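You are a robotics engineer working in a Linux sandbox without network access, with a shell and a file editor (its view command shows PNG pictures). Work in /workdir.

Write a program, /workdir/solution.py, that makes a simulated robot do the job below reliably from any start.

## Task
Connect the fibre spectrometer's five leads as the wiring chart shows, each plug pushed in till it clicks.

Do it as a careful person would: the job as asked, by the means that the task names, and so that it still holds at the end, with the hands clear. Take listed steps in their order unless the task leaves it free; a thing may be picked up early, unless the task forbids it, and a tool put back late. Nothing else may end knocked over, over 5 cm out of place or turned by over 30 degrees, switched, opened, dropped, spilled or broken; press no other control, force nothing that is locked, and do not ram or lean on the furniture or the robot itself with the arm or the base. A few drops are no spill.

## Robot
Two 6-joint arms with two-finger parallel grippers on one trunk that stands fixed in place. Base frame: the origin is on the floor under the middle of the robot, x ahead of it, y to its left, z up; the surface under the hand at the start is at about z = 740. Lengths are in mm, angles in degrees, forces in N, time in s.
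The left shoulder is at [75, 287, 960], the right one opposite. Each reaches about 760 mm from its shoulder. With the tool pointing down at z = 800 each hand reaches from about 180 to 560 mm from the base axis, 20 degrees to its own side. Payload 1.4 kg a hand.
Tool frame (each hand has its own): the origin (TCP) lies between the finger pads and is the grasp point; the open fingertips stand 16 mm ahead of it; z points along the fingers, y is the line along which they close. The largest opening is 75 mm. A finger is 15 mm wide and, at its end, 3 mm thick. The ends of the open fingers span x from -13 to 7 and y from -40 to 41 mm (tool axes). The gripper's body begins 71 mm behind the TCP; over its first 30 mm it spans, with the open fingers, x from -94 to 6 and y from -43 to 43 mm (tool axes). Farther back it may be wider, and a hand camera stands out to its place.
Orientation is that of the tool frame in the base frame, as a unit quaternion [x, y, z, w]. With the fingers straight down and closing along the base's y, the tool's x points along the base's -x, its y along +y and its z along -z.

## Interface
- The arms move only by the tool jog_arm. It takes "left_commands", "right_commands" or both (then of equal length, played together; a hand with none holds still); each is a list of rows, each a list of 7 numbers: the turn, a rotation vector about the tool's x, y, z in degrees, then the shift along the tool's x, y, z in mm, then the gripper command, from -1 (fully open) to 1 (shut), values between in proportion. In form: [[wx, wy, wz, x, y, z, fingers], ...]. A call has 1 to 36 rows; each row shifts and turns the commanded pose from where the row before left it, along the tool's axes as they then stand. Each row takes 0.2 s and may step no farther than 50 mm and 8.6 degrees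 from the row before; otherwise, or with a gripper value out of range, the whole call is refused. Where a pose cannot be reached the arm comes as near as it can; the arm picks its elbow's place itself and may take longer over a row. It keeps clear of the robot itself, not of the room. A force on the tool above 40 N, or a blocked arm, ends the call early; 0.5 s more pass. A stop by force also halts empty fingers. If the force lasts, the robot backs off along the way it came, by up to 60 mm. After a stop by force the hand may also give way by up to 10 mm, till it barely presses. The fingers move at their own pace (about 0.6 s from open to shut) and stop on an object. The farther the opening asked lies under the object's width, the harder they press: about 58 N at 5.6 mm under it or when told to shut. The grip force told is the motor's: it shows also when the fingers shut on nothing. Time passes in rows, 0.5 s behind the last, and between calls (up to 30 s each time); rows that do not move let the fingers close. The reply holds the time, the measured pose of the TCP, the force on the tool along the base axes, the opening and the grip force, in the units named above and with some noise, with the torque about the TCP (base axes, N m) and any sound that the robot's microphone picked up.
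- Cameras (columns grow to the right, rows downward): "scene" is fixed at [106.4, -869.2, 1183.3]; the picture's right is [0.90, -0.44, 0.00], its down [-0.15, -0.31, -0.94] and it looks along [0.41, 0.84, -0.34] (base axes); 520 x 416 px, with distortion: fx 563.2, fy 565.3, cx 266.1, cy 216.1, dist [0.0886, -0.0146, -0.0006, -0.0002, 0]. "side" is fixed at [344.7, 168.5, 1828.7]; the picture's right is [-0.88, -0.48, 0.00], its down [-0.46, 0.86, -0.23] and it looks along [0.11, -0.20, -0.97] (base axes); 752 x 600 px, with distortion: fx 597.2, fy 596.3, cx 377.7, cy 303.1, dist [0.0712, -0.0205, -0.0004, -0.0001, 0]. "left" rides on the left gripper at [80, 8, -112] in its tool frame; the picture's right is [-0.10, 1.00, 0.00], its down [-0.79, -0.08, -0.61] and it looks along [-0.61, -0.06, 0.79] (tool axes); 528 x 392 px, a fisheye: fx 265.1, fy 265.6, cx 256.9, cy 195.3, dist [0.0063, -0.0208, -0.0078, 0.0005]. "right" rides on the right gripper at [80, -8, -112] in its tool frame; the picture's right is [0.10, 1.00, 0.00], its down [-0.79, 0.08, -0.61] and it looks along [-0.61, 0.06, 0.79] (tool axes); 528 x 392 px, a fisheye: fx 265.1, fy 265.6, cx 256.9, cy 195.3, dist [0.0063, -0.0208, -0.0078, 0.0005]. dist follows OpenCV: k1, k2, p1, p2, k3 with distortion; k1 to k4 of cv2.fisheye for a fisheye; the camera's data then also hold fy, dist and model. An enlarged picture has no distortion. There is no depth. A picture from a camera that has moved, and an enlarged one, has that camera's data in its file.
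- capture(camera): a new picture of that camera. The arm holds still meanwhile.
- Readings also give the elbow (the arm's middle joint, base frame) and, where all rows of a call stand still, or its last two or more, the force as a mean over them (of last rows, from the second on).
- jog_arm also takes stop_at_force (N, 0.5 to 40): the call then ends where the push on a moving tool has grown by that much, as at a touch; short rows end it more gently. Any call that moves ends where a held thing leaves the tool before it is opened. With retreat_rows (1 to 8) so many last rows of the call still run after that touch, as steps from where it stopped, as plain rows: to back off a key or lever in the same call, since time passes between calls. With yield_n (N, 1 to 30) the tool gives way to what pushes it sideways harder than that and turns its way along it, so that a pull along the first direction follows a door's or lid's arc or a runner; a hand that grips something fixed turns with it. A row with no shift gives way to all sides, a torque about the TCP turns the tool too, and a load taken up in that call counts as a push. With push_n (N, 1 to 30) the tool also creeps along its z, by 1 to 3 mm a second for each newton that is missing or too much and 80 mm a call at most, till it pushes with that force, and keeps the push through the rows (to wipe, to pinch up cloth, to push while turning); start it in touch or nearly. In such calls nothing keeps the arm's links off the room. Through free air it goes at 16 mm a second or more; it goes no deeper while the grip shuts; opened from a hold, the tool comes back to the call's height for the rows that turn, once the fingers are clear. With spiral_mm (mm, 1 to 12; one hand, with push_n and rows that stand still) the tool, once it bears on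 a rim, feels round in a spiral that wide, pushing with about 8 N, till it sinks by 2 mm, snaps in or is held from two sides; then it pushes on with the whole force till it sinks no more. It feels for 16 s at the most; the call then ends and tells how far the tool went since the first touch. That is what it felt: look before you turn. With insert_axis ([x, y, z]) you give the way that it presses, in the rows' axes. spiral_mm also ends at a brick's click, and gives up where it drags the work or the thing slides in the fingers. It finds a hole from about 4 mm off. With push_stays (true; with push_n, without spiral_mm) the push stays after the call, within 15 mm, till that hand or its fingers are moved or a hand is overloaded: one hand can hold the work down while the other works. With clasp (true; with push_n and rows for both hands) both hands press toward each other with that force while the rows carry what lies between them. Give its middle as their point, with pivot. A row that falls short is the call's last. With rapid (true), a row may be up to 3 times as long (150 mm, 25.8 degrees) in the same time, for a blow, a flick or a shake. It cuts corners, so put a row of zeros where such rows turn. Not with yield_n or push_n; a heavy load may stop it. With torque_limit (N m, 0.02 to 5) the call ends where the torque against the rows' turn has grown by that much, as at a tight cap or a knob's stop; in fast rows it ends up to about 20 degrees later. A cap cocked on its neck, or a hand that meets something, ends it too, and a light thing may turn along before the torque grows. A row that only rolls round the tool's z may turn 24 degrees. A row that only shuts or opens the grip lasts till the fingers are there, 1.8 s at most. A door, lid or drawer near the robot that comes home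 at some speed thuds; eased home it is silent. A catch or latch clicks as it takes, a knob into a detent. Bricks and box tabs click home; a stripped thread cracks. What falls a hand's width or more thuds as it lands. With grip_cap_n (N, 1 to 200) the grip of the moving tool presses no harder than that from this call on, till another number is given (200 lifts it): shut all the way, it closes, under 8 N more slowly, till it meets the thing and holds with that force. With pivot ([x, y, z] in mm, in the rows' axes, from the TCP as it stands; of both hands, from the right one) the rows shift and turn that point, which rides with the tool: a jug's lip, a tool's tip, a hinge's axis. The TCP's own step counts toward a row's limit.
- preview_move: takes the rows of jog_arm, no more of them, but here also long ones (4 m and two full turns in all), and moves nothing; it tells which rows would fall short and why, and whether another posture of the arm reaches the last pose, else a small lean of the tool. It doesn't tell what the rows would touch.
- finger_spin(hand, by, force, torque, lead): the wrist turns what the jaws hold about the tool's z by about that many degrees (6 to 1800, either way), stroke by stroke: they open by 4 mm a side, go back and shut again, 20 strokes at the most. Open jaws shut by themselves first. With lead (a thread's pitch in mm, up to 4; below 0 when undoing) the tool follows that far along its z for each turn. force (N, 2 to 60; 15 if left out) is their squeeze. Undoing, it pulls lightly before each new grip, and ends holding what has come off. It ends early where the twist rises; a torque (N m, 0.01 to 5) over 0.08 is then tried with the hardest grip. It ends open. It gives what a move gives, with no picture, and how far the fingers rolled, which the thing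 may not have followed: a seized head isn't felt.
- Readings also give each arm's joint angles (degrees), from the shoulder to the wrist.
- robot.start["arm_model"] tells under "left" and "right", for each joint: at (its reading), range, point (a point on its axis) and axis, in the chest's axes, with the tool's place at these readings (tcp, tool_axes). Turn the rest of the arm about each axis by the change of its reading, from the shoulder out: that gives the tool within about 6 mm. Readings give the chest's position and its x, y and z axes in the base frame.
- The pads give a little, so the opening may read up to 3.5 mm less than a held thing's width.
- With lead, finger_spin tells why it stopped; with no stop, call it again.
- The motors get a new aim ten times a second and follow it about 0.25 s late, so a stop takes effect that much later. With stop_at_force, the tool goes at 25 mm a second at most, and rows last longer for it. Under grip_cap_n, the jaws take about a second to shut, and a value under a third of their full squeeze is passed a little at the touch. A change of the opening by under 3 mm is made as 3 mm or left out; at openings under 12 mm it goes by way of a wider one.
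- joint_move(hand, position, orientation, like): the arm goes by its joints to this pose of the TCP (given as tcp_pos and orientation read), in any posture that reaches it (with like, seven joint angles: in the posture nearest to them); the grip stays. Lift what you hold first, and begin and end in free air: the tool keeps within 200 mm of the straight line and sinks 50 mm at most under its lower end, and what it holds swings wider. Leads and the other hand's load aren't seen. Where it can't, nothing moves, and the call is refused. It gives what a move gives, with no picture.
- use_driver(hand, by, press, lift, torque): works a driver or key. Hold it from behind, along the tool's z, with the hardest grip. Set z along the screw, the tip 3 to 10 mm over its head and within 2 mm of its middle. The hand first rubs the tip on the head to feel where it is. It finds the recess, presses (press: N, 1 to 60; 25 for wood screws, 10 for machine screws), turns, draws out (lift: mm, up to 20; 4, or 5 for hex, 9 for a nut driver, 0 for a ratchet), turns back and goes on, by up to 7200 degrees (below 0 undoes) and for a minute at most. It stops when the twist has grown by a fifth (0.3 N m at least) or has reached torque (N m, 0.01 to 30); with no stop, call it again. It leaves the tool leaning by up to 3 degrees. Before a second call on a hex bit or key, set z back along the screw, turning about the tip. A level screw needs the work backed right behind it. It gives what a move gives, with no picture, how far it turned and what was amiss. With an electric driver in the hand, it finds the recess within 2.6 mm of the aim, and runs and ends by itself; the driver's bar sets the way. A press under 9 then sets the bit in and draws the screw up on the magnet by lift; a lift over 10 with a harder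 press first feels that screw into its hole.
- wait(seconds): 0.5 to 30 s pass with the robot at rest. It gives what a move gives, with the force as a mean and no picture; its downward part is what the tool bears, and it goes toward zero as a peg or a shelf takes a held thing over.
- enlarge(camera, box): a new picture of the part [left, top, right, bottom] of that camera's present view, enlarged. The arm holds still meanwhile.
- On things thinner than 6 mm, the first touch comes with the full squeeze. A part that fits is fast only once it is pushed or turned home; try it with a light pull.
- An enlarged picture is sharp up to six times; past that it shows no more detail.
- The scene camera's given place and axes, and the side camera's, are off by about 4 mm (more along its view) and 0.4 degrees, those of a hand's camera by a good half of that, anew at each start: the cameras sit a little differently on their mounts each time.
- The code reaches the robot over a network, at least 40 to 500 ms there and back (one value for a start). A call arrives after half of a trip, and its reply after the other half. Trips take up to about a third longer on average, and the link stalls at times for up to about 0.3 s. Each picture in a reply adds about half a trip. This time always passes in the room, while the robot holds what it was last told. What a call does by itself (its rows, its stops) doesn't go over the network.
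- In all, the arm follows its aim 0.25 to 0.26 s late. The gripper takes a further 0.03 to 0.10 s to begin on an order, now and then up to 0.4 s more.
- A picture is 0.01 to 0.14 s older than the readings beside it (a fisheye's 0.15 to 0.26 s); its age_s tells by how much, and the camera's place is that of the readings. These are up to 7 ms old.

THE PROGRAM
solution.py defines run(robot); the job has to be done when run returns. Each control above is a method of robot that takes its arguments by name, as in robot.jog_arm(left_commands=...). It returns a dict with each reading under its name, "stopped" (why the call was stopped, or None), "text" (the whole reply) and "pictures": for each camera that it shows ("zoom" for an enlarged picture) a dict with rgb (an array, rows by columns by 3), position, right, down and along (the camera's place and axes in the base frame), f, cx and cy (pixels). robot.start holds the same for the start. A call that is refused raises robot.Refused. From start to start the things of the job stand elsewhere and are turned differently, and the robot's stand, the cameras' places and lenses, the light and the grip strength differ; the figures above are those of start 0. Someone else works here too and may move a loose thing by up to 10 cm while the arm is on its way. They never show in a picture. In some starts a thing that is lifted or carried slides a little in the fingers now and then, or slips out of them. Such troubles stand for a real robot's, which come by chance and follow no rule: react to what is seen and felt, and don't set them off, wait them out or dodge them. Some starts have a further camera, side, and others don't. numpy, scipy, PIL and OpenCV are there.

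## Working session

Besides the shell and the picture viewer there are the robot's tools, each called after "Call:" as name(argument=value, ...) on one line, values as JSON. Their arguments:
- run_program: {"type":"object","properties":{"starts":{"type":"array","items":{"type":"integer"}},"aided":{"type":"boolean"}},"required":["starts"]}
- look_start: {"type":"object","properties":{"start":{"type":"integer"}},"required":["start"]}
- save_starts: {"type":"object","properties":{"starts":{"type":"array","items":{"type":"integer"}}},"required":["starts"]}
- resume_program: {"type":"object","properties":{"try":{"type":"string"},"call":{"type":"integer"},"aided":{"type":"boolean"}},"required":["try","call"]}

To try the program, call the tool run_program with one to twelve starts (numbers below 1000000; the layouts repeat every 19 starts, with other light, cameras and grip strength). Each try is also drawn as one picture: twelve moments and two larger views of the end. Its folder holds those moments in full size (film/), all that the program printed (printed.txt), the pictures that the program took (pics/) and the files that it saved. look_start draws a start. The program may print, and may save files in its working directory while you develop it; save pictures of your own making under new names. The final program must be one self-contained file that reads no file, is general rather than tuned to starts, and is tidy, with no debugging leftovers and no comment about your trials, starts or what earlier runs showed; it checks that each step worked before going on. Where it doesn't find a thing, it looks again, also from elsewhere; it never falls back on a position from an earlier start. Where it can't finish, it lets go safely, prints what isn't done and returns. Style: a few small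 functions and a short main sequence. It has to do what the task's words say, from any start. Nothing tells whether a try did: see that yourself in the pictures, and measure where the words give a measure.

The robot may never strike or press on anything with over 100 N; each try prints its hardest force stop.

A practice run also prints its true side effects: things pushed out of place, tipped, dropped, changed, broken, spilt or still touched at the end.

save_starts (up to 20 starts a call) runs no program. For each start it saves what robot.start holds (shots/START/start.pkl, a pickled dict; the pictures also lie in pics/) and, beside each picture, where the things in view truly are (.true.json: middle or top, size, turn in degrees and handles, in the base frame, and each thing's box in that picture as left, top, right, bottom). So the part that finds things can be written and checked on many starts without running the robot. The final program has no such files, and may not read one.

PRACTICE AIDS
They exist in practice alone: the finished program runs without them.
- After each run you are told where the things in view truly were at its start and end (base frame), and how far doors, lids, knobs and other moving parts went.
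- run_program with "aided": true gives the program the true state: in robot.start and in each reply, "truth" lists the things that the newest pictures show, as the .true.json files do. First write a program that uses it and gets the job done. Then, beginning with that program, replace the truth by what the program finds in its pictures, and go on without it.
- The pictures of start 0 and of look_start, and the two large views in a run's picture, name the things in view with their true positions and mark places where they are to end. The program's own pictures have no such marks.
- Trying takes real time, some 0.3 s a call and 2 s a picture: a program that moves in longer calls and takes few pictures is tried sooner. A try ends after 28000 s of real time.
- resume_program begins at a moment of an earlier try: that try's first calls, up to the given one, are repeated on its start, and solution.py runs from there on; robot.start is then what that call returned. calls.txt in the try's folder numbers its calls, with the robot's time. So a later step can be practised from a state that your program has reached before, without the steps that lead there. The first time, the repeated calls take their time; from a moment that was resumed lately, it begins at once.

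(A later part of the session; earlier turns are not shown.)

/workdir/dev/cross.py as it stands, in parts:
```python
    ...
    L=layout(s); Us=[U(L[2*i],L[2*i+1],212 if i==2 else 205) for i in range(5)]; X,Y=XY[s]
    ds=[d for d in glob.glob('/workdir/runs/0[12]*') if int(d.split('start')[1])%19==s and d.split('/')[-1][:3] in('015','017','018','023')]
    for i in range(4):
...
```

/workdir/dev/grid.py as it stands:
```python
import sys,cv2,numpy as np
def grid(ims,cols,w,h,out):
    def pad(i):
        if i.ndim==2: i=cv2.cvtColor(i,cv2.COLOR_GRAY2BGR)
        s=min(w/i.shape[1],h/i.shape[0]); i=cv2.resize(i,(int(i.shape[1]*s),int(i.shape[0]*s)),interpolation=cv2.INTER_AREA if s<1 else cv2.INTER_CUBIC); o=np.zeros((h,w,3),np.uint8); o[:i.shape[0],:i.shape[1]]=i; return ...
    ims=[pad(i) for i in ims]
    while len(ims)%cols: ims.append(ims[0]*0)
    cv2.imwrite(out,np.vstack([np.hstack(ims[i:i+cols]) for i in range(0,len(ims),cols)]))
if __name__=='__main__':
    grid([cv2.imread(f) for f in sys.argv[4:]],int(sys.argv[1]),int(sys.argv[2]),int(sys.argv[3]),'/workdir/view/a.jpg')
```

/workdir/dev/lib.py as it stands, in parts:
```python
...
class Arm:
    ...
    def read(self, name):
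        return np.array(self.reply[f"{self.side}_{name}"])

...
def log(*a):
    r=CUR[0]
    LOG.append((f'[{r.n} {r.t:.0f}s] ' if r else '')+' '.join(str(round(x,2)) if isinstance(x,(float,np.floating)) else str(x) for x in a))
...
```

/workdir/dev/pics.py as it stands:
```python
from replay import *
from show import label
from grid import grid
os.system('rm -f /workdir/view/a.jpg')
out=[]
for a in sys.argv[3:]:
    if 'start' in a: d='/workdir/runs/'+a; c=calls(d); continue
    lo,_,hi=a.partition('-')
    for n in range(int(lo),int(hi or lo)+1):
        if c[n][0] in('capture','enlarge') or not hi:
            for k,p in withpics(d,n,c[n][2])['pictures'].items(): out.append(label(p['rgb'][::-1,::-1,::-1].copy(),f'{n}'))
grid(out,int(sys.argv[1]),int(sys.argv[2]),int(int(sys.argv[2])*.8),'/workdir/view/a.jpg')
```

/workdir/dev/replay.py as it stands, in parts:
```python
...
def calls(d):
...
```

```bash
cd /workdir; cat dev/sim.py dev/sim2.py dev/odd.py dev/brief.py dev/carry.py; cat dev/hooks.py 2>/dev/null
```

```text
import lib as m, pickle, sys, time, numpy as np
from sim2 import XY, layout
def setup(s):
    X,Y=XY[s]
    class R:
        start=pickle.load(open(f'/workdir/shots/0/start.pkl','rb')); Refused=KeyError; n=0
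        def preview_move(**k):
            (side,(r,)),=k.items(); a=arms[side[0]=='r']; p=a.command@m.frame(r[3:6],r[:3]); R.n+=1
            c=m.place(p,list(m.product((76,100),(-20,20),(-108,-132))))
            return dict(text="robot's body" if c[:,0].min()<(158 if c[:,2].min()<850 else 128) else '')
    arms=[m.Arm(R,x,[]) for x in ('left','right')]
    for a in arms: a.base=m.frame((-X,-Y,-740))
    b=m.Bench(); b.loose=[m.Plug(c,m.lying((x,y,6.5),w)) for c,x,y,w in layout(s)]
    return arms,b,R
if __name__=='__main__':
  for s in [int(a) for a in sys.argv[1:]] or range(19):
    arms,b,R=setup(s); out=[]; t=time.time()
    for _ in range(20):
        if not b.open_sockets(): break
        st=m.choose(arms,b)
        if st is None: out.append('STUCK'); break
        i=m.CHART.index(st.socket); c=m.trouble(b.places())[0][i]; p=m.middle(st.plug)
        o=f"{st.arm.side[0]}.{'KOGBR'[i//2]+'lr'[i%2]}"+('' if st.grip==m.GRIPS[0] or st.grip==m.SHIFTING_GRIPS[0] else '[%d,%d,%d]'%st.grip)+(f'!{c:.1f}' if c>.15 else '')
        a=st.arm
        if not st.shift: b.done.add(st.socket); a.pose=lambda k=st.socket:m.home(k); b.loose=b.besides(st.plug)
        else:
            held=m.inv(m.grip_pose(st.grip._replace(skew=0))); got=[]
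            a.pose=lambda st=st:st.plug.pose@m.inv(held); a.move=a.trim=lambda *x,**k:got.append(x[-1])
            m.lay_down(st,held,b); b.shifts[st.socket]+=1; b.loose=b.besides(st.plug); q=m.Plug(st.plug.colour,m.frame((0,0,-1.5))@got[-1]@held); b.note(q)
            o+='(%d,%d)>(%d,%d)'%(*p[:2],*m.middle(q)[:2])
        out.append(o)
    print(s,' '.join(out),R.n,round(time.time()-t),flush=True)
import json,time,glob,re,sys,numpy as np
from lib import *
from replay import calls
XY={**dict.fromkeys((0,7,17,18),(555,135)),**dict.fromkeys((1,2,3,5,9,16),(555,235)),4:(555,185),10:(555,185),12:(555,285),6:(505,285),8:(505,235),14:(505,235),11:(505,185),13:(505,135),15:(455,85)}
def layout(s):
    X,Y=XY[s]; T=set()
    for f in glob.glob(f'/workdir/shots/{s}/pics/*.true.json'):
        j=json.load(open(f)); j=j if isinstance(j,list) else j.get('things',j)
        T|={(x['name'].split()[0],x['centre'][0]-X,x['centre'][1]-Y,x['yaw']+90) for x in j if 'plug' in x['name']}
    if len(T)<10:
        d=[d for d in glob.glob('/workdir/runs/01[578]*') if int(d.split('start')[1])%19==s][0]
        for _,_,r in calls(d)[:100]: T|={(x['name'].split()[0],x['centre'][0]-X,x['centre'][1]-Y,x['yaw']+90) for x in r.get('truth') or [] if 'plug' in x['name'] and not any(t[0]==x['name'].split()[0] and abs(t[2]+Y-x['centre'][1])<9 for t in T)}
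    return sorted(T,key=lambda t:(list(SHAPES).index(t[0]),-t[2]))
if __name__=='__main__':
  for s in range(19):
    places=[lying((x,y,6.5),w) for c,x,y,w in layout(s)]; out=[]; t=time.time(); sh=[0]*10
    t0=trouble(places)[1].min()
    while any(p is not None for p in places):
        now,total=trouble(places); opts=[(total[i]+.01*now[i],i,None) for i in range(10) if places[i] is not None]
        if total.min()>.3:
            for i in range(10):
                if places[i] is not None: c,spot=free_spots(places,CHART[i])[0]; opts.append((c+.3*(1+sh[i]),i,spot))
        c,i,spot=min(opts,key=lambda o:o[0]); p=place(places[i],PLUG_MIDDLE)
        out.append('KOGBR'[i//2]+'lr'[i%2]+(f'!{now[i]:.1f}' if now[i]>.1 else '')+('' if spot is None else f'({p[0]:.0f},{p[1]:.0f})>({spot[0]:.0f},{spot[1]:.0f})'))
        places[i]=None if spot is None else lying(spot,0); sh[i]+=1
    print(s,round(t0,2),' '.join(out),round(time.time()-t))
import sys,subprocess,re
for l in subprocess.run(['python3','/workdir/dev/brief.py',*sys.argv[1:]],capture_output=True,text=True).stdout.splitlines():
    l=re.sub(r'( k-?\d\.\d/\d\.\d){10} \[\d+ real.*','',l); l=re.sub(r' \[\d+ wider.*?\]\]','',l)
    if not re.fullmatch(r'\d+ \w \w+ \S+ \S+ \w+ c\([^)]*\)( h\([^)]*\) !snap F\S+ k\S+)?',l): print(l[:260])
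import sys,re
for d in sys.argv[1:]:
    L=open(f'/workdir/runs/{d}/log.txt').read().splitlines(); out=[]; cur=''; F=None; pl=''
    def nums(s): return [float(x) for x in re.findall(r'-?\d+\.?\d*',s)]
    for l in L:
        m=re.match(r'\[(\d+) (\d+)s\] (\S+) ?(.*)',l)
        if not m: cur+=' |'+l; continue
        n,t,k,r=m.groups(); r=re.sub(' +',' ',r)
        if k=='STEP':
            out.append(cur); w=r.split(); v=nums(r); s=re.search("name='(.*?)'",r)
            cur=f"{n} {w[0][0]} {w[1]} ({v[0]:.0f},{v[1]:.0f},{v[3]:.0f}) G{v[4]:.0f},{v[5]:.0f},{v[6]:.0f} {s.group(1).split()[-1] if s else 'SHIFT'}"+pl
        elif k=='close': v=nums(r); cur+=f" c({v[0]:.0f},{v[1]:.0f},{v[5]:.0f} {v[6]:.1f})"
        elif k=='hand': v=nums(r); cur+=f" h({v[0]:.0f},{v[2]:.1f},{v[4]:.0f} {v[6]:.1f})"
        elif k=='F': F=nums(r)
        elif k=='eased' and F: cur+=f" F{F[0]:.0f}@{F[1]:.1f}({F[7]:.0f},{F[9]:.0f})"; F=None
        elif k=='!!': cur+=' !'+r.replace(' None','')[:60]
        elif k=='check': v=nums(r); cur+=f" k{v[0]:.1f}/{v[6]:.1f}" if v[6]>0 else ' k-'
        elif k=='plan': v=nums(r); pl=f' P{v[2]:.1f}' if v[2]>.25 else ''
        elif k in('seen','tip','grasp','left','right'): pass
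        else: cur+=f' [{n} {k} {r[:50]}]'
    print(d); print('\n'.join(o for o in out+[cur] if o))
# carry.py RUN CALL body.py : experiment that starts with the state which RUN had at CALL
from replay import *
import base64,zlib,subprocess
d='/workdir/runs/'+sys.argv[1]; m=module(d+'/solution.py'); arms=[]; benches=[]
for cls,keep in ((m.Arm,arms),(m.Bench,benches)):
    def init(s,*a,_i=cls.__init__,_k=keep): _i(s,*a); _k.append(s)
    cls.__init__=init
r=replay(d,m,int(sys.argv[2])+1); print(m.LOG[-2:]); b=benches[0]
S=dict(model=r.start['arm_model'],marks=[tuple(k) for k in arms[0].marks],done=[tuple(s) for s in b.done],loose=[tuple(p) for p in b.loose],
       arms=[{k:getattr(a,k) for k in 'white seat base errors covariance command opening'.split()} for a in arms])
open('/tmp/x_carry.py','w').write('''
def carried(robot):
    import pickle,zlib,base64
    S=pickle.loads(zlib.decompress(base64.b64decode(%r)))
    st=dict(robot.wait(seconds=0.5)); st['arm_model']=S['model']
    st['pictures']={s:robot.capture(camera=s)['pictures'][s] for s in ('left','right')}; robot.start=st
    marks,bench=[Mark(*k) for k in S['marks']],Bench()
    arms=[Arm(robot,side,marks) for side in ('left','right')]
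    for a,s in zip(arms,S['arms']): a.__dict__.update(s)
    bench.done={Socket(*s) for s in S['done']}; bench.loose=[Plug(*p) for p in S['loose']]
    return arms,bench
'''%base64.b64encode(zlib.compress(pickle.dumps(S)))+open(sys.argv[3]).read())
subprocess.run(['python3','/workdir/dev/build.py','/tmp/x_carry.py'])

np.set_printoptions(suppress=True,precision=2,linewidth=200)
LOG=[]
CUR=[None]
def log(*a):
    r=CUR[0]
    LOG.append((f'[{r.n} {r.t:.0f}s] ' if r else '')+' '.join(str(round(x,2)) if isinstance(x,(float,np.floating)) else str(x) for x in a))
def dbg(*a,**k): pass
def truth(colour=None):
    r=CUR[0]
    return [(t['centre'],t['yaw']+90,t['tilt']) for t in (r.truth or []) if t['name']==f'{colour} plug']
def err(colour,pose):
    r=CUR[0]
    if not r or not r.truth: return ''
    c=place(pose,((SHAPES[colour].nose-38)/2,0,0))
    return 'T'+str([(np.round(np.array(t[0])-c,1).tolist(),round(t[1]-heading(pose)),round(t[2]-90-np.degrees(np.arcsin(pose[2,0])),1).item()) for t in truth(colour) if abs(t[0][2]-740-c[2])<12 and c[2]>20])
```

```bash
cd /workdir/dev; python3 - <<'E'
s=open('cross.py').read()
s=s.replace("in('015','017','018','023')]","in('015','017','018','023') and 'STEP' in open(d+'/log.txt').read()]")
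open('cross.py','w').write(s)
E
rm -f ../view/a.jpg; time python3 cross.py
```

```text
18
real	0m2.670s
user	0m2.702s
sys	0m0.100s
```

View /workdir/view/a.jpg

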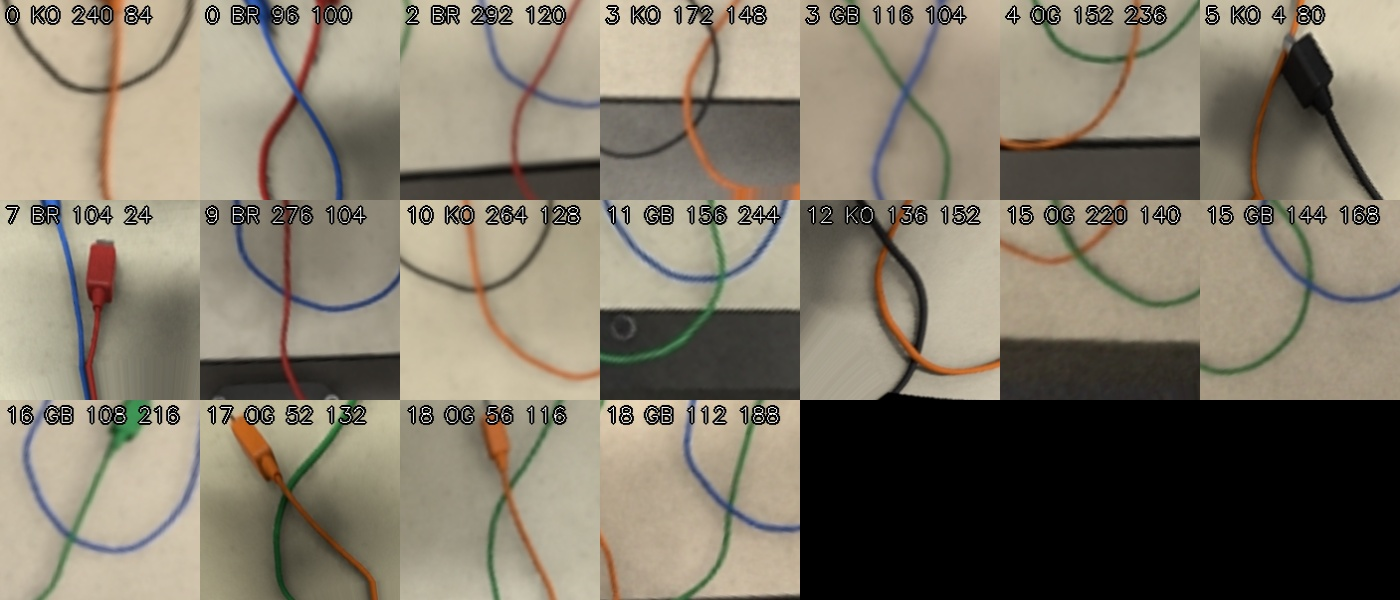

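```bash
cd /workdir; python3 dev/odd.py 023_start38 023_start40 023_start43 023_start44 023_start47 023_start48 023_start50 023_start51 023_start56; python3 dev/brief.py 023_start52 | cut -c1-220 | head -30; python3 dev/brief.py 023_start39 | cut -c1-200 | head -22;  python3 dev/brief.py 023_start41 | cut -c1-200 | head -32
```

```text
023_start38
356 l orange (-146,50,4) G46,0,0 LIGHT P1.0 c(1,0,-0 0.9) h(-0,0.8,1 0.7) !snap F15@1.6(-20,3) k0.1/1.0
548 l orange (-156,-62,1) G46,0,0 IN P0.4 c(2,0,0 1.0) h(-0,-0.4,-0 0.7) !snap F12@1.8(-19,8) k0.2/1.0
643 r blue (-66,-372,24) G46,0,0 FIBRE P0.3 c(3,1,1 0.8) h(-2,1.1,1 0.7) !snap F24@0.9(-29,4) k-0.1/1.0
692 r red (-22,-416,-38) G46,4,0 DATA c(1,0,0 1.0) h(4,8.4,-28 0.5) F18@-2.6(-19,-1) k-2.6/1.0
736 r red (-17,-410,-0) G60,-3,0 DATA !snap F15@-0.5(-15,2) k-0.1/1.0
023_start40
101 r blue (-73,-331,16) G30,0,0 SHIFT P0.7 c(1,0,0 0.9)
216 r blue (-120,-383,3) G30,0,0 SHIFT P0.3 c(2,-0,0 0.9)
572 l black (-132,205,22) G46,0,0 OUT c(1,0,0 0.9) h(0,-1.0,-1 0.6) !snap F24@2.8(-27,2) k1.6/0.8 k-
642 r red (-169,-315,80) G46,0,0 DATA P2.2 c(-1,0,-1 0.9) h(1,-0.0,-0 0.7) !snap F18@1.2(-24,6) k0.2/1.0
023_start43
126 l orange (-67,98,6) G30,0,0 SHIFT P0.7 c(1,0,-0 0.9)
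213 l black (-160,37,26) G30,0,0 SHIFT P0.3 c(2,-0,-1 0.8)
239 l green (-72,-113,12) G30,0,0 SHIFT P0.4 c(2,-1,-0 1.0)
640 r red (-107,-425,19) G46,0,0 DATA c(1,0,-0 1.0) h(-0,0.1,-1 0.7) !snap F21@1.1(-26,7) k0.2/1.0 k-2.5/0.1
023_start44
340 l orange (-126,18,27) G46,0,0 LIGHT c(1,0,-0 1.0) !None stopped in row 1 (left hand): the force on the tool pas [350 FAILED the left arm could not finish a move] k-
023_start47
309 r blue (-57,-343,-7) G30,0,0 SHIFT P0.3 c(0,-0,-0 1.0)
338 r red (-170,-326,53) G46,0,0 DATA P0.7 c(-1,-0,0 1.0) h(-0,0.2,-1 0.7) !snap F18@0.3(-24,5) k0.1/1.0
608 l blue (-61,-235,12) G46,0,0 OUT P0.4 c(1,0,-0 1.0) h(0,0.7,0 0.7) !snap F21@1.2(-30,7) k-0.2/1.0
023_start48
531 l orange (-111,84,32) G46,0,0 LIGHT P0.4 c(1,0,-0 0.9) h(6,0.6,-1 0.6) !snap F24@0.3(-28,6) k0.0/1.0
023_start50
389 l blue (-77,-329,-24) G46,0,0 OUT P0.3 c(3,-0,-0 0.9) h(-1,1.1,-1 0.6) !snap F12@2.2(-20,7) k-0.1/1.0
528 r red (-47,-588,-14) G46,0,0 DATA c(1,0,-0 1.0) h(0,0.0,-0 0.8) !snap F15@1.0(-19,6) k0.2/1.0 k-2.7/0.1
584 l black (-46,64,51) G46,0,0 POWER P0.3 c(1,1,-0 0.9) h(2,0.7,8 0.6) !snap F18@1.5(-28,10) k0.3/0.8
023_start51
023_start56
107 r green (-154,-224,-22) G30,0,0 SHIFT P0.4 c(3,1,-0 1.0)
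137 l green (-117,-135,-23) G30,0,0 SHIFT P0.4 c(2,-1,0 1.0)
308 r green (-62,-221,-12) G40,0,0 SYNC P0.5 c(2,0,-0 1.0) h(0,0.5,-1 0.7) !snap F21@1.8(-26,3) k0.2/0.9
552 l orange (-180,-77,10) G46,0,0 IN c(2,-1,0 1.0) h(-0,0.2,-1 0.6) !snap F15@2.1(-22,4) k0.2/1.0 k-
023_start52
115 l orange (-41,-82,-5) G46,0,0 SHIFT c(2,-0,0 1.0)
149 r red (-49,-523,-1) G46,0,0 DATA c(1,-0,-0 1.0) h(-1,0.3,-0 0.7) !snap F24@1.0(-29,6) k0.4/1.0
199 r red (-46,-427,-2) G46,0,0 DATA c(0,0,-0 1.0) h(-1,-0.1,-0 0.7) !snap F15@0.6(-21,9) k0.1/1.0
244 r blue (-42,-336,7) G46,0,0 FIBRE c(2,0,-0 1.0) h(-1,0.1,-0 0.7) !snap F18@0.9(-24,6) k0.1/1.0
296 r green (-87,-201,24) G46,0,0 SYNC c(1,0,-1 1.0) h(-0,0.7,-1 0.8) F15@-11.7(-17,4) h(0,-0.0,-0 0.7) !snap F15@1.4(-21,6) k0.2/1.0
379 l green (-122,-110,33) G46,0,0 SHUTTER c(-0,1,-0 1.0) h(0,0.6,-1 0.7) !snap F24@1.3(-30,6) k0.1/1.0
436 l orange (-122,-37,2) G46,0,0 IN c(2,-0,0 1.0) h(-1,0.7,-1 0.6) !snap F24@1.8(-30,6) k0.0/1.0
486 l orange (-32,12,1) G46,0,0 LIGHT c(1,-0,-0 1.0) h(1,-0.2,-1 0.7) !snap F24@1.1(-17,-6) k-0.4/1.0
536 l black (-34,173,-23) G46,0,0 POWER c(2,-1,-1 0.6) h(1,0.9,-1 0.6) !snap F15@2.6(-18,6) k1.5/0.8
580 l black (4,256,12) G46,4,-20 OUT c(-8,2,-3 0.8) h(2,-0.7,3 0.3) h(2,-0.7,3 0.3) h(1,-0.7,3 0.3) [601 FAILED the black plug has slipped] k-14.7/0.1
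618 r blue (-27,-289,9) G46,8,-20 OUT P1.0 c(-2,-0,-1 0.9) h(0,3.2,4 0.2) h(1,1.3,7 0.3) h(1,1.3,7 0.3) [639 FAILED the blue plug has slipped] k-
656 l black (-45,247,12) G46,4,0 OUT c(2,0,-0 0.9) h(0,-0.4,-1 0.6) !snap F15@3.0(-22,7) k1.6/0.8 k- k- [753 wider 1 [ 3.52 0.14 -0.63 -0.18 -0.14 -0.28]] k- k- k- [852 wider 2 [ 4.37 0.01 -0.19 -0.09 0.22 -0.3 ]] k- k- 
023_start39
96 r blue (-80,-300,12) G30,0,0 SHIFT c(1,-0,0 1.0)
120 l black (-38,174,6) G46,0,0 POWER c(1,-0,-1 0.6) h(1,1.5,1 0.6) !snap F21@3.3(-23,3) k1.0/0.7
167 l black (-50,268,20) G46,0,0 OUT c(2,0,0 0.9) h(1,0.6,-1 0.7) !snap F18@2.4(-23,6) k1.7/0.8
212 l orange (-56,-68,-6) G46,0,0 LIGHT P2.0 c(2,-0,-0 0.9) h(-0,-0.0,-0 0.7) !snap F21@1.9(-21,1) k0.2/1.0
260 l orange (-67,-164,-7) G46,0,0 IN c(2,0,-0 1.0) h(-0,0.2,-1 0.7) !snap F24@2.1(-30,5) k0.0/1.0
314 l green (-147,-215,-22) G46,0,0 SYNC c(2,0,0 1.0) h(0,-0.1,-1 0.7) !snap F15@2.4(-20,7) k0.4/1.0
359 r blue (-98,-332,-1) G46,0,0 OUT c(3,0,1 0.9) h(-1,0.4,7 0.7) !snap F18@2.3(-24,5) k3.8/0.3 k0.4/0.8
410 r blue (-58,-392,2) G46,0,0 FIBRE c(2,0,-0 1.0) h(-1,0.2,-1 0.6) !snap F24@1.6(-28,4) k0.1/1.0
459 r red (-44,-488,-16) G46,0,0 DATA c(2,0,0 0.9) h(-1,0.5,-1 0.7) !snap F24@0.5(-25,5) k-0.0/0.9
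508 r red (-70,-581,-16) G46,0,0 DATA c(2,0,-0 0.9) h(-1,0.8,-1 0.7) !snap F21@1.7(-22,4) k0.4/1.0 k-
582 l green (-174,-323,-86) G46,0,0 SHUTTER P4.0 c(1,-0,0 0.8) h(0,-2.2,17 0.3) h(-0,-2.1,16 0.2) h(-1,-2.0,17 0.2) [601 FAILED the green plug has slipped] k- k-
627 l green (-55,-90,-26) G46,4,0 SHUTTER c(6,-7,-17 0.3) [637 FAILED the fingers did not close on the green plug alone] k-
649 l green (-53,-91,-31) G30,0,-20 SHIFT c(-2,-1,7 0.7)
670 l green (-61,-95,-26) G30,0,-20 SHIFT c(-2,-1,-1 1.0)
692 l green (-61,-97,-27) G30,0,-20 SHIFT c(-2,-1,-1 1.0)
713 l green (-62,-97,-30) G30,0,-20 SHIFT c(-1,-1,-1 1.0)
734 l green (-61,-95,-29) G30,0,-20 SHIFT c(-1,-1,-1 1.0)
755 l green (-64,-97,-30) G30,0,-20 SHIFT c(-1,-1,-1 1.0)
776 l green (-61,-96,-28) G30,0,-20 SHIFT c(-1,-1,-1 1.0)
797 l green (-63,-96,-27) G30,0,-20 SHIFT c(-1,-1,-1 1.0)
818 l green (-62,-94,-27) G30,0,-20 SHIFT c(-1,-1,-1 1.0)
023_start41
98 r green (-103,-230,25) G30,0,0 SHIFT c(2,1,-0 1.0)
126 r blue (-100,-319,12) G10,0,35 SHIFT P1.0 c(-0,0,-0 1.0)
151 r red (-41,-542,-15) G30,0,0 SHIFT c(0,0,0 1.0)
175 r blue (-83,-283,4) G30,0,0 SHIFT P0.9 c(2,-0,0 1.0)
202 r green (-103,-277,-55) G30,0,0 SHIFT P0.8 c(3,-1,0 0.9)
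229 r green (-103,-285,-12) G30,0,0 SHIFT P1.0 c(3,0,0 1.0)
261 l orange (-170,28,-18) G46,0,0 LIGHT c(2,-0,0 1.0) h(0,0.3,-1 0.7) !snap F21@1.8(-26,4) k0.2/1.0
310 l black (-117,136,43) G46,0,0 POWER c(1,-1,-0 1.0) h(1,0.1,-1 0.7) !snap F21@2.3(-30,8) k1.4/0.8
363 l black (-178,220,38) G46,0,0 OUT c(1,0,0 1.0) h(1,-0.1,-1 0.7) !snap F18@2.6(-24,6) k1.6/0.8
409 r red (-59,-648,-15) G46,0,0 DATA c(1,-0,-0 1.0) h(-1,-0.6,-0 0.8) !snap F21@1.3(-25,4) k0.4/1.0
458 r blue (-114,-274,39) G46,0,0 OUT P0.8 c(1,1,-0 1.0) h(0,-0.7,-1 0.7) !snap F21@2.2(-30,6) k0.6/1.0
505 r blue (-131,-398,-24) G46,0,0 FIBRE c(2,1,-0 1.0) h(0,-0.4,-1 0.7) !snap F18@2.0(-24,5) k0.1/1.0
551 r red (-16,-450,0) G46,0,0 DATA c(-1,0,0 1.0) h(-0,-0.0,-0 0.7) !snap F18@0.2(-23,6) k0.1/1.0
601 l green (-143,-140,-5) G46,0,0 SHUTTER P1.0 c(1,0,0 1.0) h(0,0.7,-0 0.7) !snap F18@1.3(-24,5) k0.1/1.0 k- k-
696 l orange (-200,-59,-93) G46,0,0 IN c(3,-0,0 1.0) h(1,0.2,-1 0.7) !snap F18@1.2(-22,3) k-0.1/1.0 k- k-
809 r green (-34,-251,-55) G46,0,35 SHIFT P1.0 c(-2,1,8 1.0)
830 r green (-53,-272,-41) G46,0,0 SYNC P0.3 c(2,2,5 0.9) h(2,-0.8,22 0.4) h(2,-0.7,23 0.5) !None stopped in row 14 (right hand): the force on the tool p [848 FAILED the right arm could not finish a m
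978 r green (-58,-266,15) G46,4,0 SYNC c(0,0,-7 0.7) [988 FAILED the fingers did not close on the green plug alone] k- k- [1048 real 1544.13 cpu 119.55]
```

```bash
cd /workdir; cat dev/replay.py dev/rec.py dev/show.py dev/grid.py; df -h /workdir | tail -1; du -sh runs
```

```text
import pickle,cv2,sys,os,numpy as np
def calls(d):
    out=[]
    with open(d+'/rec.pkl','rb') as f:
        while True:
            try: out.append(pickle.load(f))
            except EOFError: break
    n=-1; ids=sorted({int(f.split('_')[0]) for f in os.listdir(d+'/pics')})
    for _,_,r in out:
        if isinstance(r,dict) and r['pictures']: n+=1; r['_n']=ids[min(n,len(ids)-1)]
    return out
def withpics(d,i,r):
    r=dict(r,pictures={c:dict(p,rgb=cv2.imread(f'{d}/pics/{r["_n"]:03d}_{c}.png')[...,::-1].copy()) for c,p in r['pictures'].items()}); return r
class End(BaseException): pass
class Replay:
    class Refused(Exception): pass
    def __init__(s,d,stop=10**9):
        s.d=d; s.c=calls(d); s.start=withpics(d,0,s.c[0][2]); s.n=0; s.t=0; s.truth=None; s.stop=stop
    def __getattr__(s,name):
        def call(**k):
            s.n+=1
            if s.n>=min(len(s.c),s.stop): raise End('end')
            n,k0,r=s.c[s.n]
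            if n!=name: raise End(f'diverged at {s.n}: {name} vs {n}')
            if isinstance(r,str): raise s.Refused(r)
            s.t=r.get('clock',s.t); s.truth=r.get('truth')
            return withpics(s.d,s.n,r)
        return call
def module(path):
    import types; m=types.ModuleType('sol'); exec(compile(open(path).read(),path,'exec'),m.__dict__); return m
def replay(d,m,stop=10**9):
    m.CUR[0]=r=Replay(d,stop)
    try: m._run(r)
    except End as e: m.log(e)
    return r

import pickle as _pk, traceback as _tb, time as _tm
class _Rec:
    def __init__(s,robot):
        s.robot=robot; s.start=robot.start; s.Refused=robot.Refused; s.n=0; s.t=0; s.truth=robot.start.get('truth')
        s.f=open('rec.pkl','wb'); s.put('start',{},robot.start)
    def put(s,name,k,r):
        if isinstance(r,dict): r=dict(r,pictures={c:{a:b for a,b in p.items() if a!='rgb'} for c,p in r['pictures'].items()})
        _pk.dump((name,k,r),s.f); s.f.flush()
    def __getattr__(s,name):
        def call(**k):
            s.n+=1
            try: r=getattr(s.robot,name)(**k)
            except s.robot.Refused as e:
                s.put(name,k,str(e)); log('REFUSED',name,e); raise
            s.put(name,k,r); s.t=r.get('clock',s.t); s.truth=r.get('truth')
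            return r
        return call
_run=run
def run(robot):
    CUR[0]=r=_Rec(robot); t=_tm.time()
    try: _run(r)
    except Exception: log(_tb.format_exc()); print('CRASH',_tb.format_exc()[-600:])
    finally:
        log('real',_tm.time()-t,'cpu',_tm.process_time())
        open('log.txt','w').write('\n'.join(LOG)+'\n')
from replay import *
from grid import grid
def overlay(m,v,shape,pose,edges=None,gain=1.3):
    im=np.clip(v.rgb*gain,0,255).astype(np.uint8)[...,::-1].copy()
    pts,n=m.outline(v,shape,pose,.6)
    for q in v.pixels(m.place(pose,pts)): cv2.circle(im,(int(q[0]*16),int(q[1]*16)),16,(0,255,255),-1,cv2.LINE_AA,4)
    if edges is not None:
        for q in edges: cv2.circle(im,(int(q[0]*16),int(q[1]*16)),16,(255,0,255),-1,cv2.LINE_AA,4)
    return im
def label(im,t):
    cv2.putText(im,t,(5,22),0,.7,(0,0,0),4); cv2.putText(im,t,(5,22),0,.7,(255,255,255),1); return im
if __name__=='__main__':
    os.system('rm -f /workdir/view/a.jpg')
    d='/workdir/runs/'+sys.argv[1]; want=[int(a) for a in sys.argv[4:]]
    m=module(d+'/solution.py'); ims={}
    def dbg(kind,v=0,shape=0,pose=0,edges=0,*a):
        if kind!='plug': return
        n=m.CUR[0].n
        if n in want and (n not in ims or a[-1]>ims[n][0]): ims[n]=(a[-1],overlay(m,v,shape,pose,edges))
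    m.dbg=dbg; r=replay(d,m,max(want)+1); out=[]
    for n in want:
        im=ims[n][1] if n in ims else list(withpics(d,n,r.c[n][2])['pictures'].values())[0]['rgb'][...,::-1]
        out.append(label(im[::-1,::-1].copy(),str(n)))
    grid(out,int(sys.argv[2]),int(sys.argv[3]),int(sys.argv[3]),'/workdir/view/a.jpg')
import sys,cv2,numpy as np
def grid(ims,cols,w,h,out):
    def pad(i):
        if i.ndim==2: i=cv2.cvtColor(i,cv2.COLOR_GRAY2BGR)
        s=min(w/i.shape[1],h/i.shape[0]); i=cv2.resize(i,(int(i.shape[1]*s),int(i.shape[0]*s)),interpolation=cv2.INTER_AREA if s<1 else cv2.INTER_CUBIC); o=np.zeros((h,w,3),np.uint8); o[:i.shape[0],:i.shape[1]]=i; return o
    ims=[pad(i) for i in ims]
    while len(ims)%cols: ims.append(ims[0]*0)
    cv2.imwrite(out,np.vstack([np.hstack(ims[i:i+cols]) for i in range(0,len(ims),cols)]))
if __name__=='__main__':
    grid([cv2.imread(f) for f in sys.argv[4:]],int(sys.argv[1]),int(sys.argv[2]),int(sys.argv[3]),'/workdir/view/a.jpg')
/dev/vda        252G  5.4G   76G   7% /
4.0G	runs
```

```bash
cd /workdir; grep -n -E '^\[(33[5-9]|34[0-9]|35[0-9]|36[0-9]|37[0-9]|38[0-9]) ' runs/023_start44/log.txt | cut -c1-330; cd dev; python3 - <<'E'
from replay import *
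c=calls('/workdir/runs/023_start44')
for n in range(344,354):
    name,k,r=c[n]; print(n,name,len(k.get('left_commands',[])),r.get('left_tcp_pos'),r.get('left_ft_force'),r.get('left_finger_gap'))
print(c[350][2]['text'][:600])
E
python3 pics.py 4 360 023_start44 328-360
```

```text
94:[337 354s] seen orange [-125.     18.03] [-113.36   24.72    5.99    0.23   -0.1    27.45] 1.0 
95:[340 354s] plan 0 0.02 0.0
96:[340 354s] STEP left orange [-125.79   18.27    5.95] 27.45 Grip(lean=46, back=0, skew=0) Socket(colour='orange', name='light source LIGHT', y=0)
97:[344 360s] close [ 1.15  0.44  0.94  0.11 -0.5  -0.09] 0.98 
98:[348 365s] !! None stopped in row 1 (left hand): the force on the tool passed its limit at 40 N (the readings are from after the stop); the commanded pose is now the measured one
99:[350 369s] FAILED the left arm could not finish a move
100:[354 372s] check light source LIGHT [-8.5  0.   0.   0.   0.   0. ] 0
101:[359 376s] seen black [-175.    114.64] [-161.97  112.06    5.75   -0.63   -0.23  -16.22] 0.98 
102:[360 376s] seen orange [-123.     18.64] [-111.74   25.97    6.02    0.42   -0.27   32.04] 1.0 
103:[363 376s] plan 0 0.04 0.0
104:[368 383s] seen black [  -5.   -309.72] [ -24.   -302.84    6.45    5.45   -9.51  164.26] 0.0 
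105:[369 383s] seen blue [ -47.   -393.72] [ -35.39 -388.91    6.92    0.17    0.63   20.31] 1.0 
106:[370 383s] seen blue [-119.   -333.72] [-105.14 -333.23    6.12   -1.65   -0.71    1.25] 1.0 
107:[373 383s] plan 0 0.04 0.0
108:[373 383s] STEP left blue [-119.13 -333.54    5.95] 1.26 Grip(lean=46, back=0, skew=0) Socket(colour='blue', name='sample sphere OUT', y=-205)
109:[377 390s] close [ 1.96 -0.32  0.38 -0.07 -0.53  0.33] 1.0 
110:[381 396s] grasp [-0.26 -0.43  0.15  0.17 -0.15  0.18] 12.1 [-0.64 -0.82  1.78]
111:[384 400s] hand [-1.24 -0.19  1.09 -0.04  0.    0.09] 0.67 12.1 
344 enlarge 0 None None None
345 jog_arm 3 [353.9, 289.1, 785.0] [-1.4, 1.6, 0.2] 23.6
346 jog_arm 3 [363.4, 295.0, 775.9] [-0.2, 0.0, 0.3] 23.6
347 jog_arm 3 [368.2, 296.4, 770.6] [-1.0, -0.3, 1.4] 23.6
348 jog_arm 3 [369.9, 296.0, 770.9] [2.1, 0.4, -0.4] 12.1
349 jog_arm 3 [368.1, 296.0, 771.0] [-0.1, 0.2, 0.2] 23.2
350 jog_arm 7 [344.0, 280.9, 878.1] [-1.5, -0.2, 0.5] 23.2
351 jog_arm 9 [467.4, 282.7, 861.1] [-1.9, -0.1, 0.0] 23.2
352 wait 0 [467.4, 282.8, 861.1] [-1.8, -0.9, 0.1] 23.2
353 capture 0 None None None
clock: 368.8
left_tcp_pos: [344.0, 280.9, 878.1]
left_orientation: [-0.203, 0.887, 0.106, 0.402]
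left_ft_force: [-1.5, -0.2, 0.5]
left_mean force: [-0.65, 0.21, -0.33]
left_wrist_torque: [0.03, 0.0, -0.02]
left_finger_gap: 23.2
left_gripper_force: 0.1
left_joint angles: [18.3, -15.2, 0.0, 151.9, 4.5, 122.9, 32.2]
left_elbow: [13.2, 314.9, 1215.2]
right_tcp_pos: [299.8, -479.8, 969.9]
right_orientation: [0.0, 0.976, -0.002, 0.217]
right_ft_force: [0.1, 0.2, -0.2]
right_mean force: [0.35, 0.04, -0.33]
right_wrist_torque: [-0.01, 0.0, -0.02]
right_finger_gap: 75.0
right_gripper_force: 0.1
right_j
```

View /workdir/view/a.jpg

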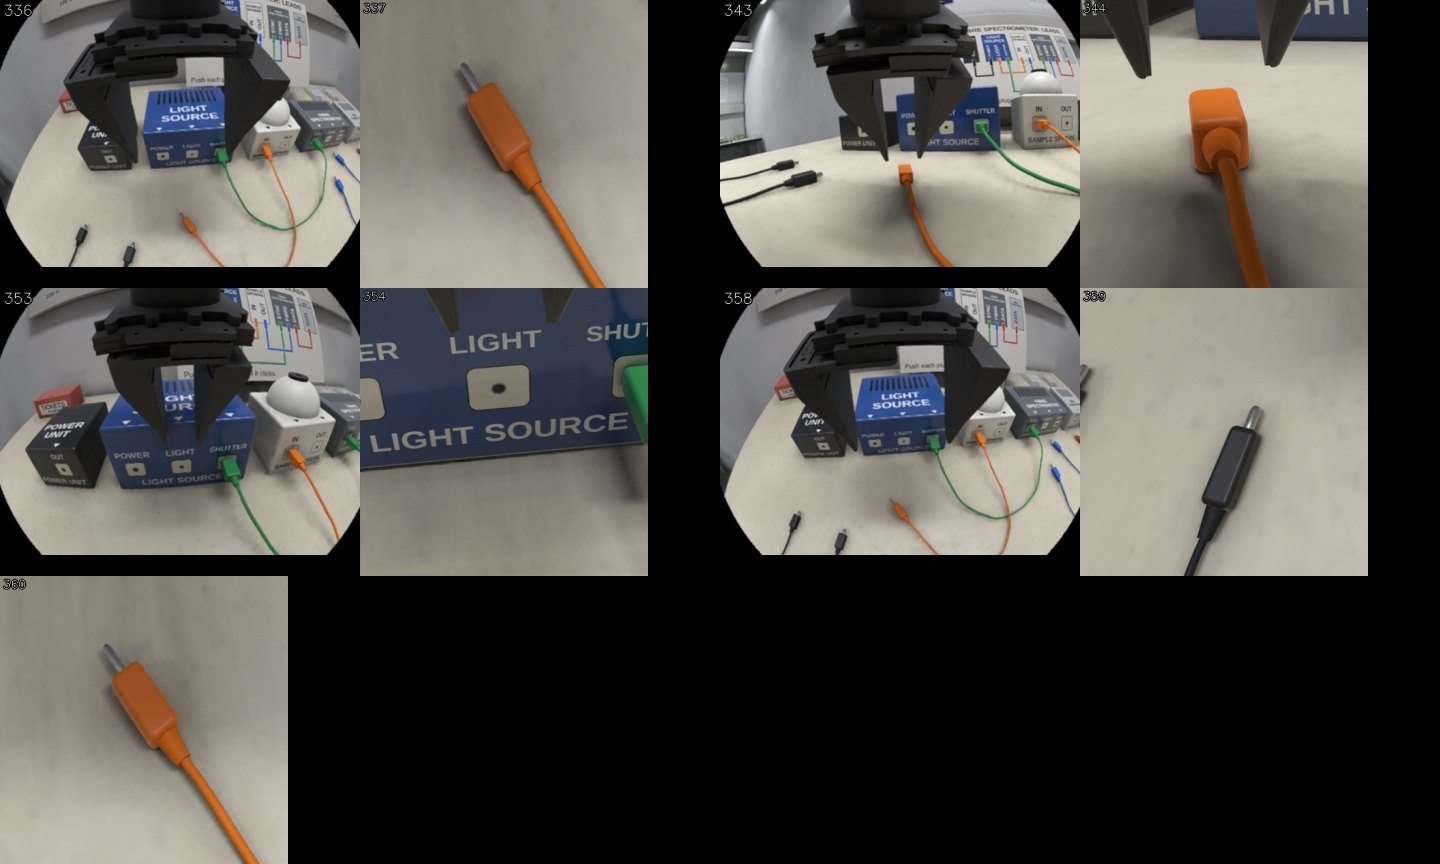

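```bash
cd /workdir; awk -F'[][ ]' '$2>=565 && $2<=672' runs/023_start39/log.txt | cut -c1-200; cd dev; python3 pics.py 5 300 023_start39 574-660
```

```text
[570 673s] seen green [-175. -322.] [-173.69 -336.59   10.77   55.29  -63.12  -65.64] 0.87 
[572 673s] plan 0 4.29 3.97
[574 673s] plan 0 4.29 3.97
[580 686s] seen green [-173.   -322.79] [-173.41 -337.26    6.5    -2.26    1.02  -86.43] 0.92 
[582 686s] plan 0 3.98 3.96
[582 686s] STEP left green [-174.28 -323.29    6.32] -86.42 Grip(lean=46, back=0, skew=0) Socket(colour='green', name='light source SHUTTER', y=-55)
[586 693s] close [ 0.77 -0.4  -0.45 -0.33  0.28  0.46] 0.85 
[590 698s] grasp [ 0.71  0.25  1.19  0.05 -0.46 -0.17] 15.9 [0.06 0.53 1.29]
[593 705s] hand [ 0.2  -0.67 -2.2   0.03 16.92  0.08] 0.3 15.9 
[595 706s] hand [-0.13 -0.2  -2.06  0.03 15.98  0.  ] 0.2 15.9 
[597 708s] hand [-0.57 -0.25 -1.98  0.05 16.54 -0.  ] 0.2 15.9 
[601 716s] FAILED the green plug has slipped
[605 719s] check light source SHUTTER [-8.5  0.   0.   0.   0.   0. ] 0
[609 724s] seen green [-55.   -90.18] [-41.05 -95.12   7.39  94.92 -30.47 -14.43] 0.5 
[613 728s] check light source SHUTTER [-2.5  0.   0.   0.   0.   0. ] 0
[623 742s] seen green [-57. -90.] [-41.7  -97.36   6.93  -4.27  -2.65 -26.35] 0.66 
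[623 742s] plan 0 0.15 0.03
[623 742s] plan 0 0.15 0.03
[627 745s] seen green [-55.   -91.18] [-42.03 -96.4    7.03  10.44  -4.39 -26.03] 0.72 
[627 745s] plan 0 0.15 0.03
[627 745s] STEP left green [-54.57 -90.2    6.57] -26.3 Grip(lean=46, back=4, skew=0) Socket(colour='green', name='light source SHUTTER', y=-55)
[631 751s] close [  5.69  -7.25   3.65   2.43  -3.76 -16.61] 0.32 
[635 756s] grasp [ 0.96 -0.38  1.28 -0.15 -0.   -0.28] 12.3 [-0.2   0.28  0.99]
[637 760s] FAILED the fingers did not close on the green plug alone
[641 763s] check light source SHUTTER [1.5 0.  0.  0.  0.  0. ] 0
[645 767s] seen green [-57.   -90.02] [-39.46 -97.52   4.66   9.62 -10.84 -27.13] 0.72 
[645 767s] plan 0 0.25 0.03
[649 770s] seen green [-55.   -90.98] [-41.21 -97.76   8.54  80.34 -35.58 -12.97] 0.71 
[649 770s] plan 0 0.56 0.04
[649 770s] STEP left green [-52.72 -90.75   4.74] -31.36 Grip(lean=30, back=0, skew=-20) None
[653 776s] close [ -2.5   -0.55   1.89 113.69   4.86   6.89] 0.71 
[657 782s] grasp [ 0.3  -0.03 -0.55  0.1  -0.31  0.24] 12.3 [-1.33  0.3   0.25]
[666 796s] seen green [-63.  -94.1] [ -48.24 -101.84    5.33   87.89  -19.73  -21.29] 0.99 
[666 796s] plan 0 0.87 0.05
[670 800s] seen green [-59.   -95.66] [ -48.58 -101.44    5.94   88.04  -19.06  -21.66] 0.99 
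[670 800s] plan 0 0.86 0.04
[670 800s] STEP left green [-61.16 -95.31   6.32] -25.99 Grip(lean=30, back=0, skew=-20) None
```

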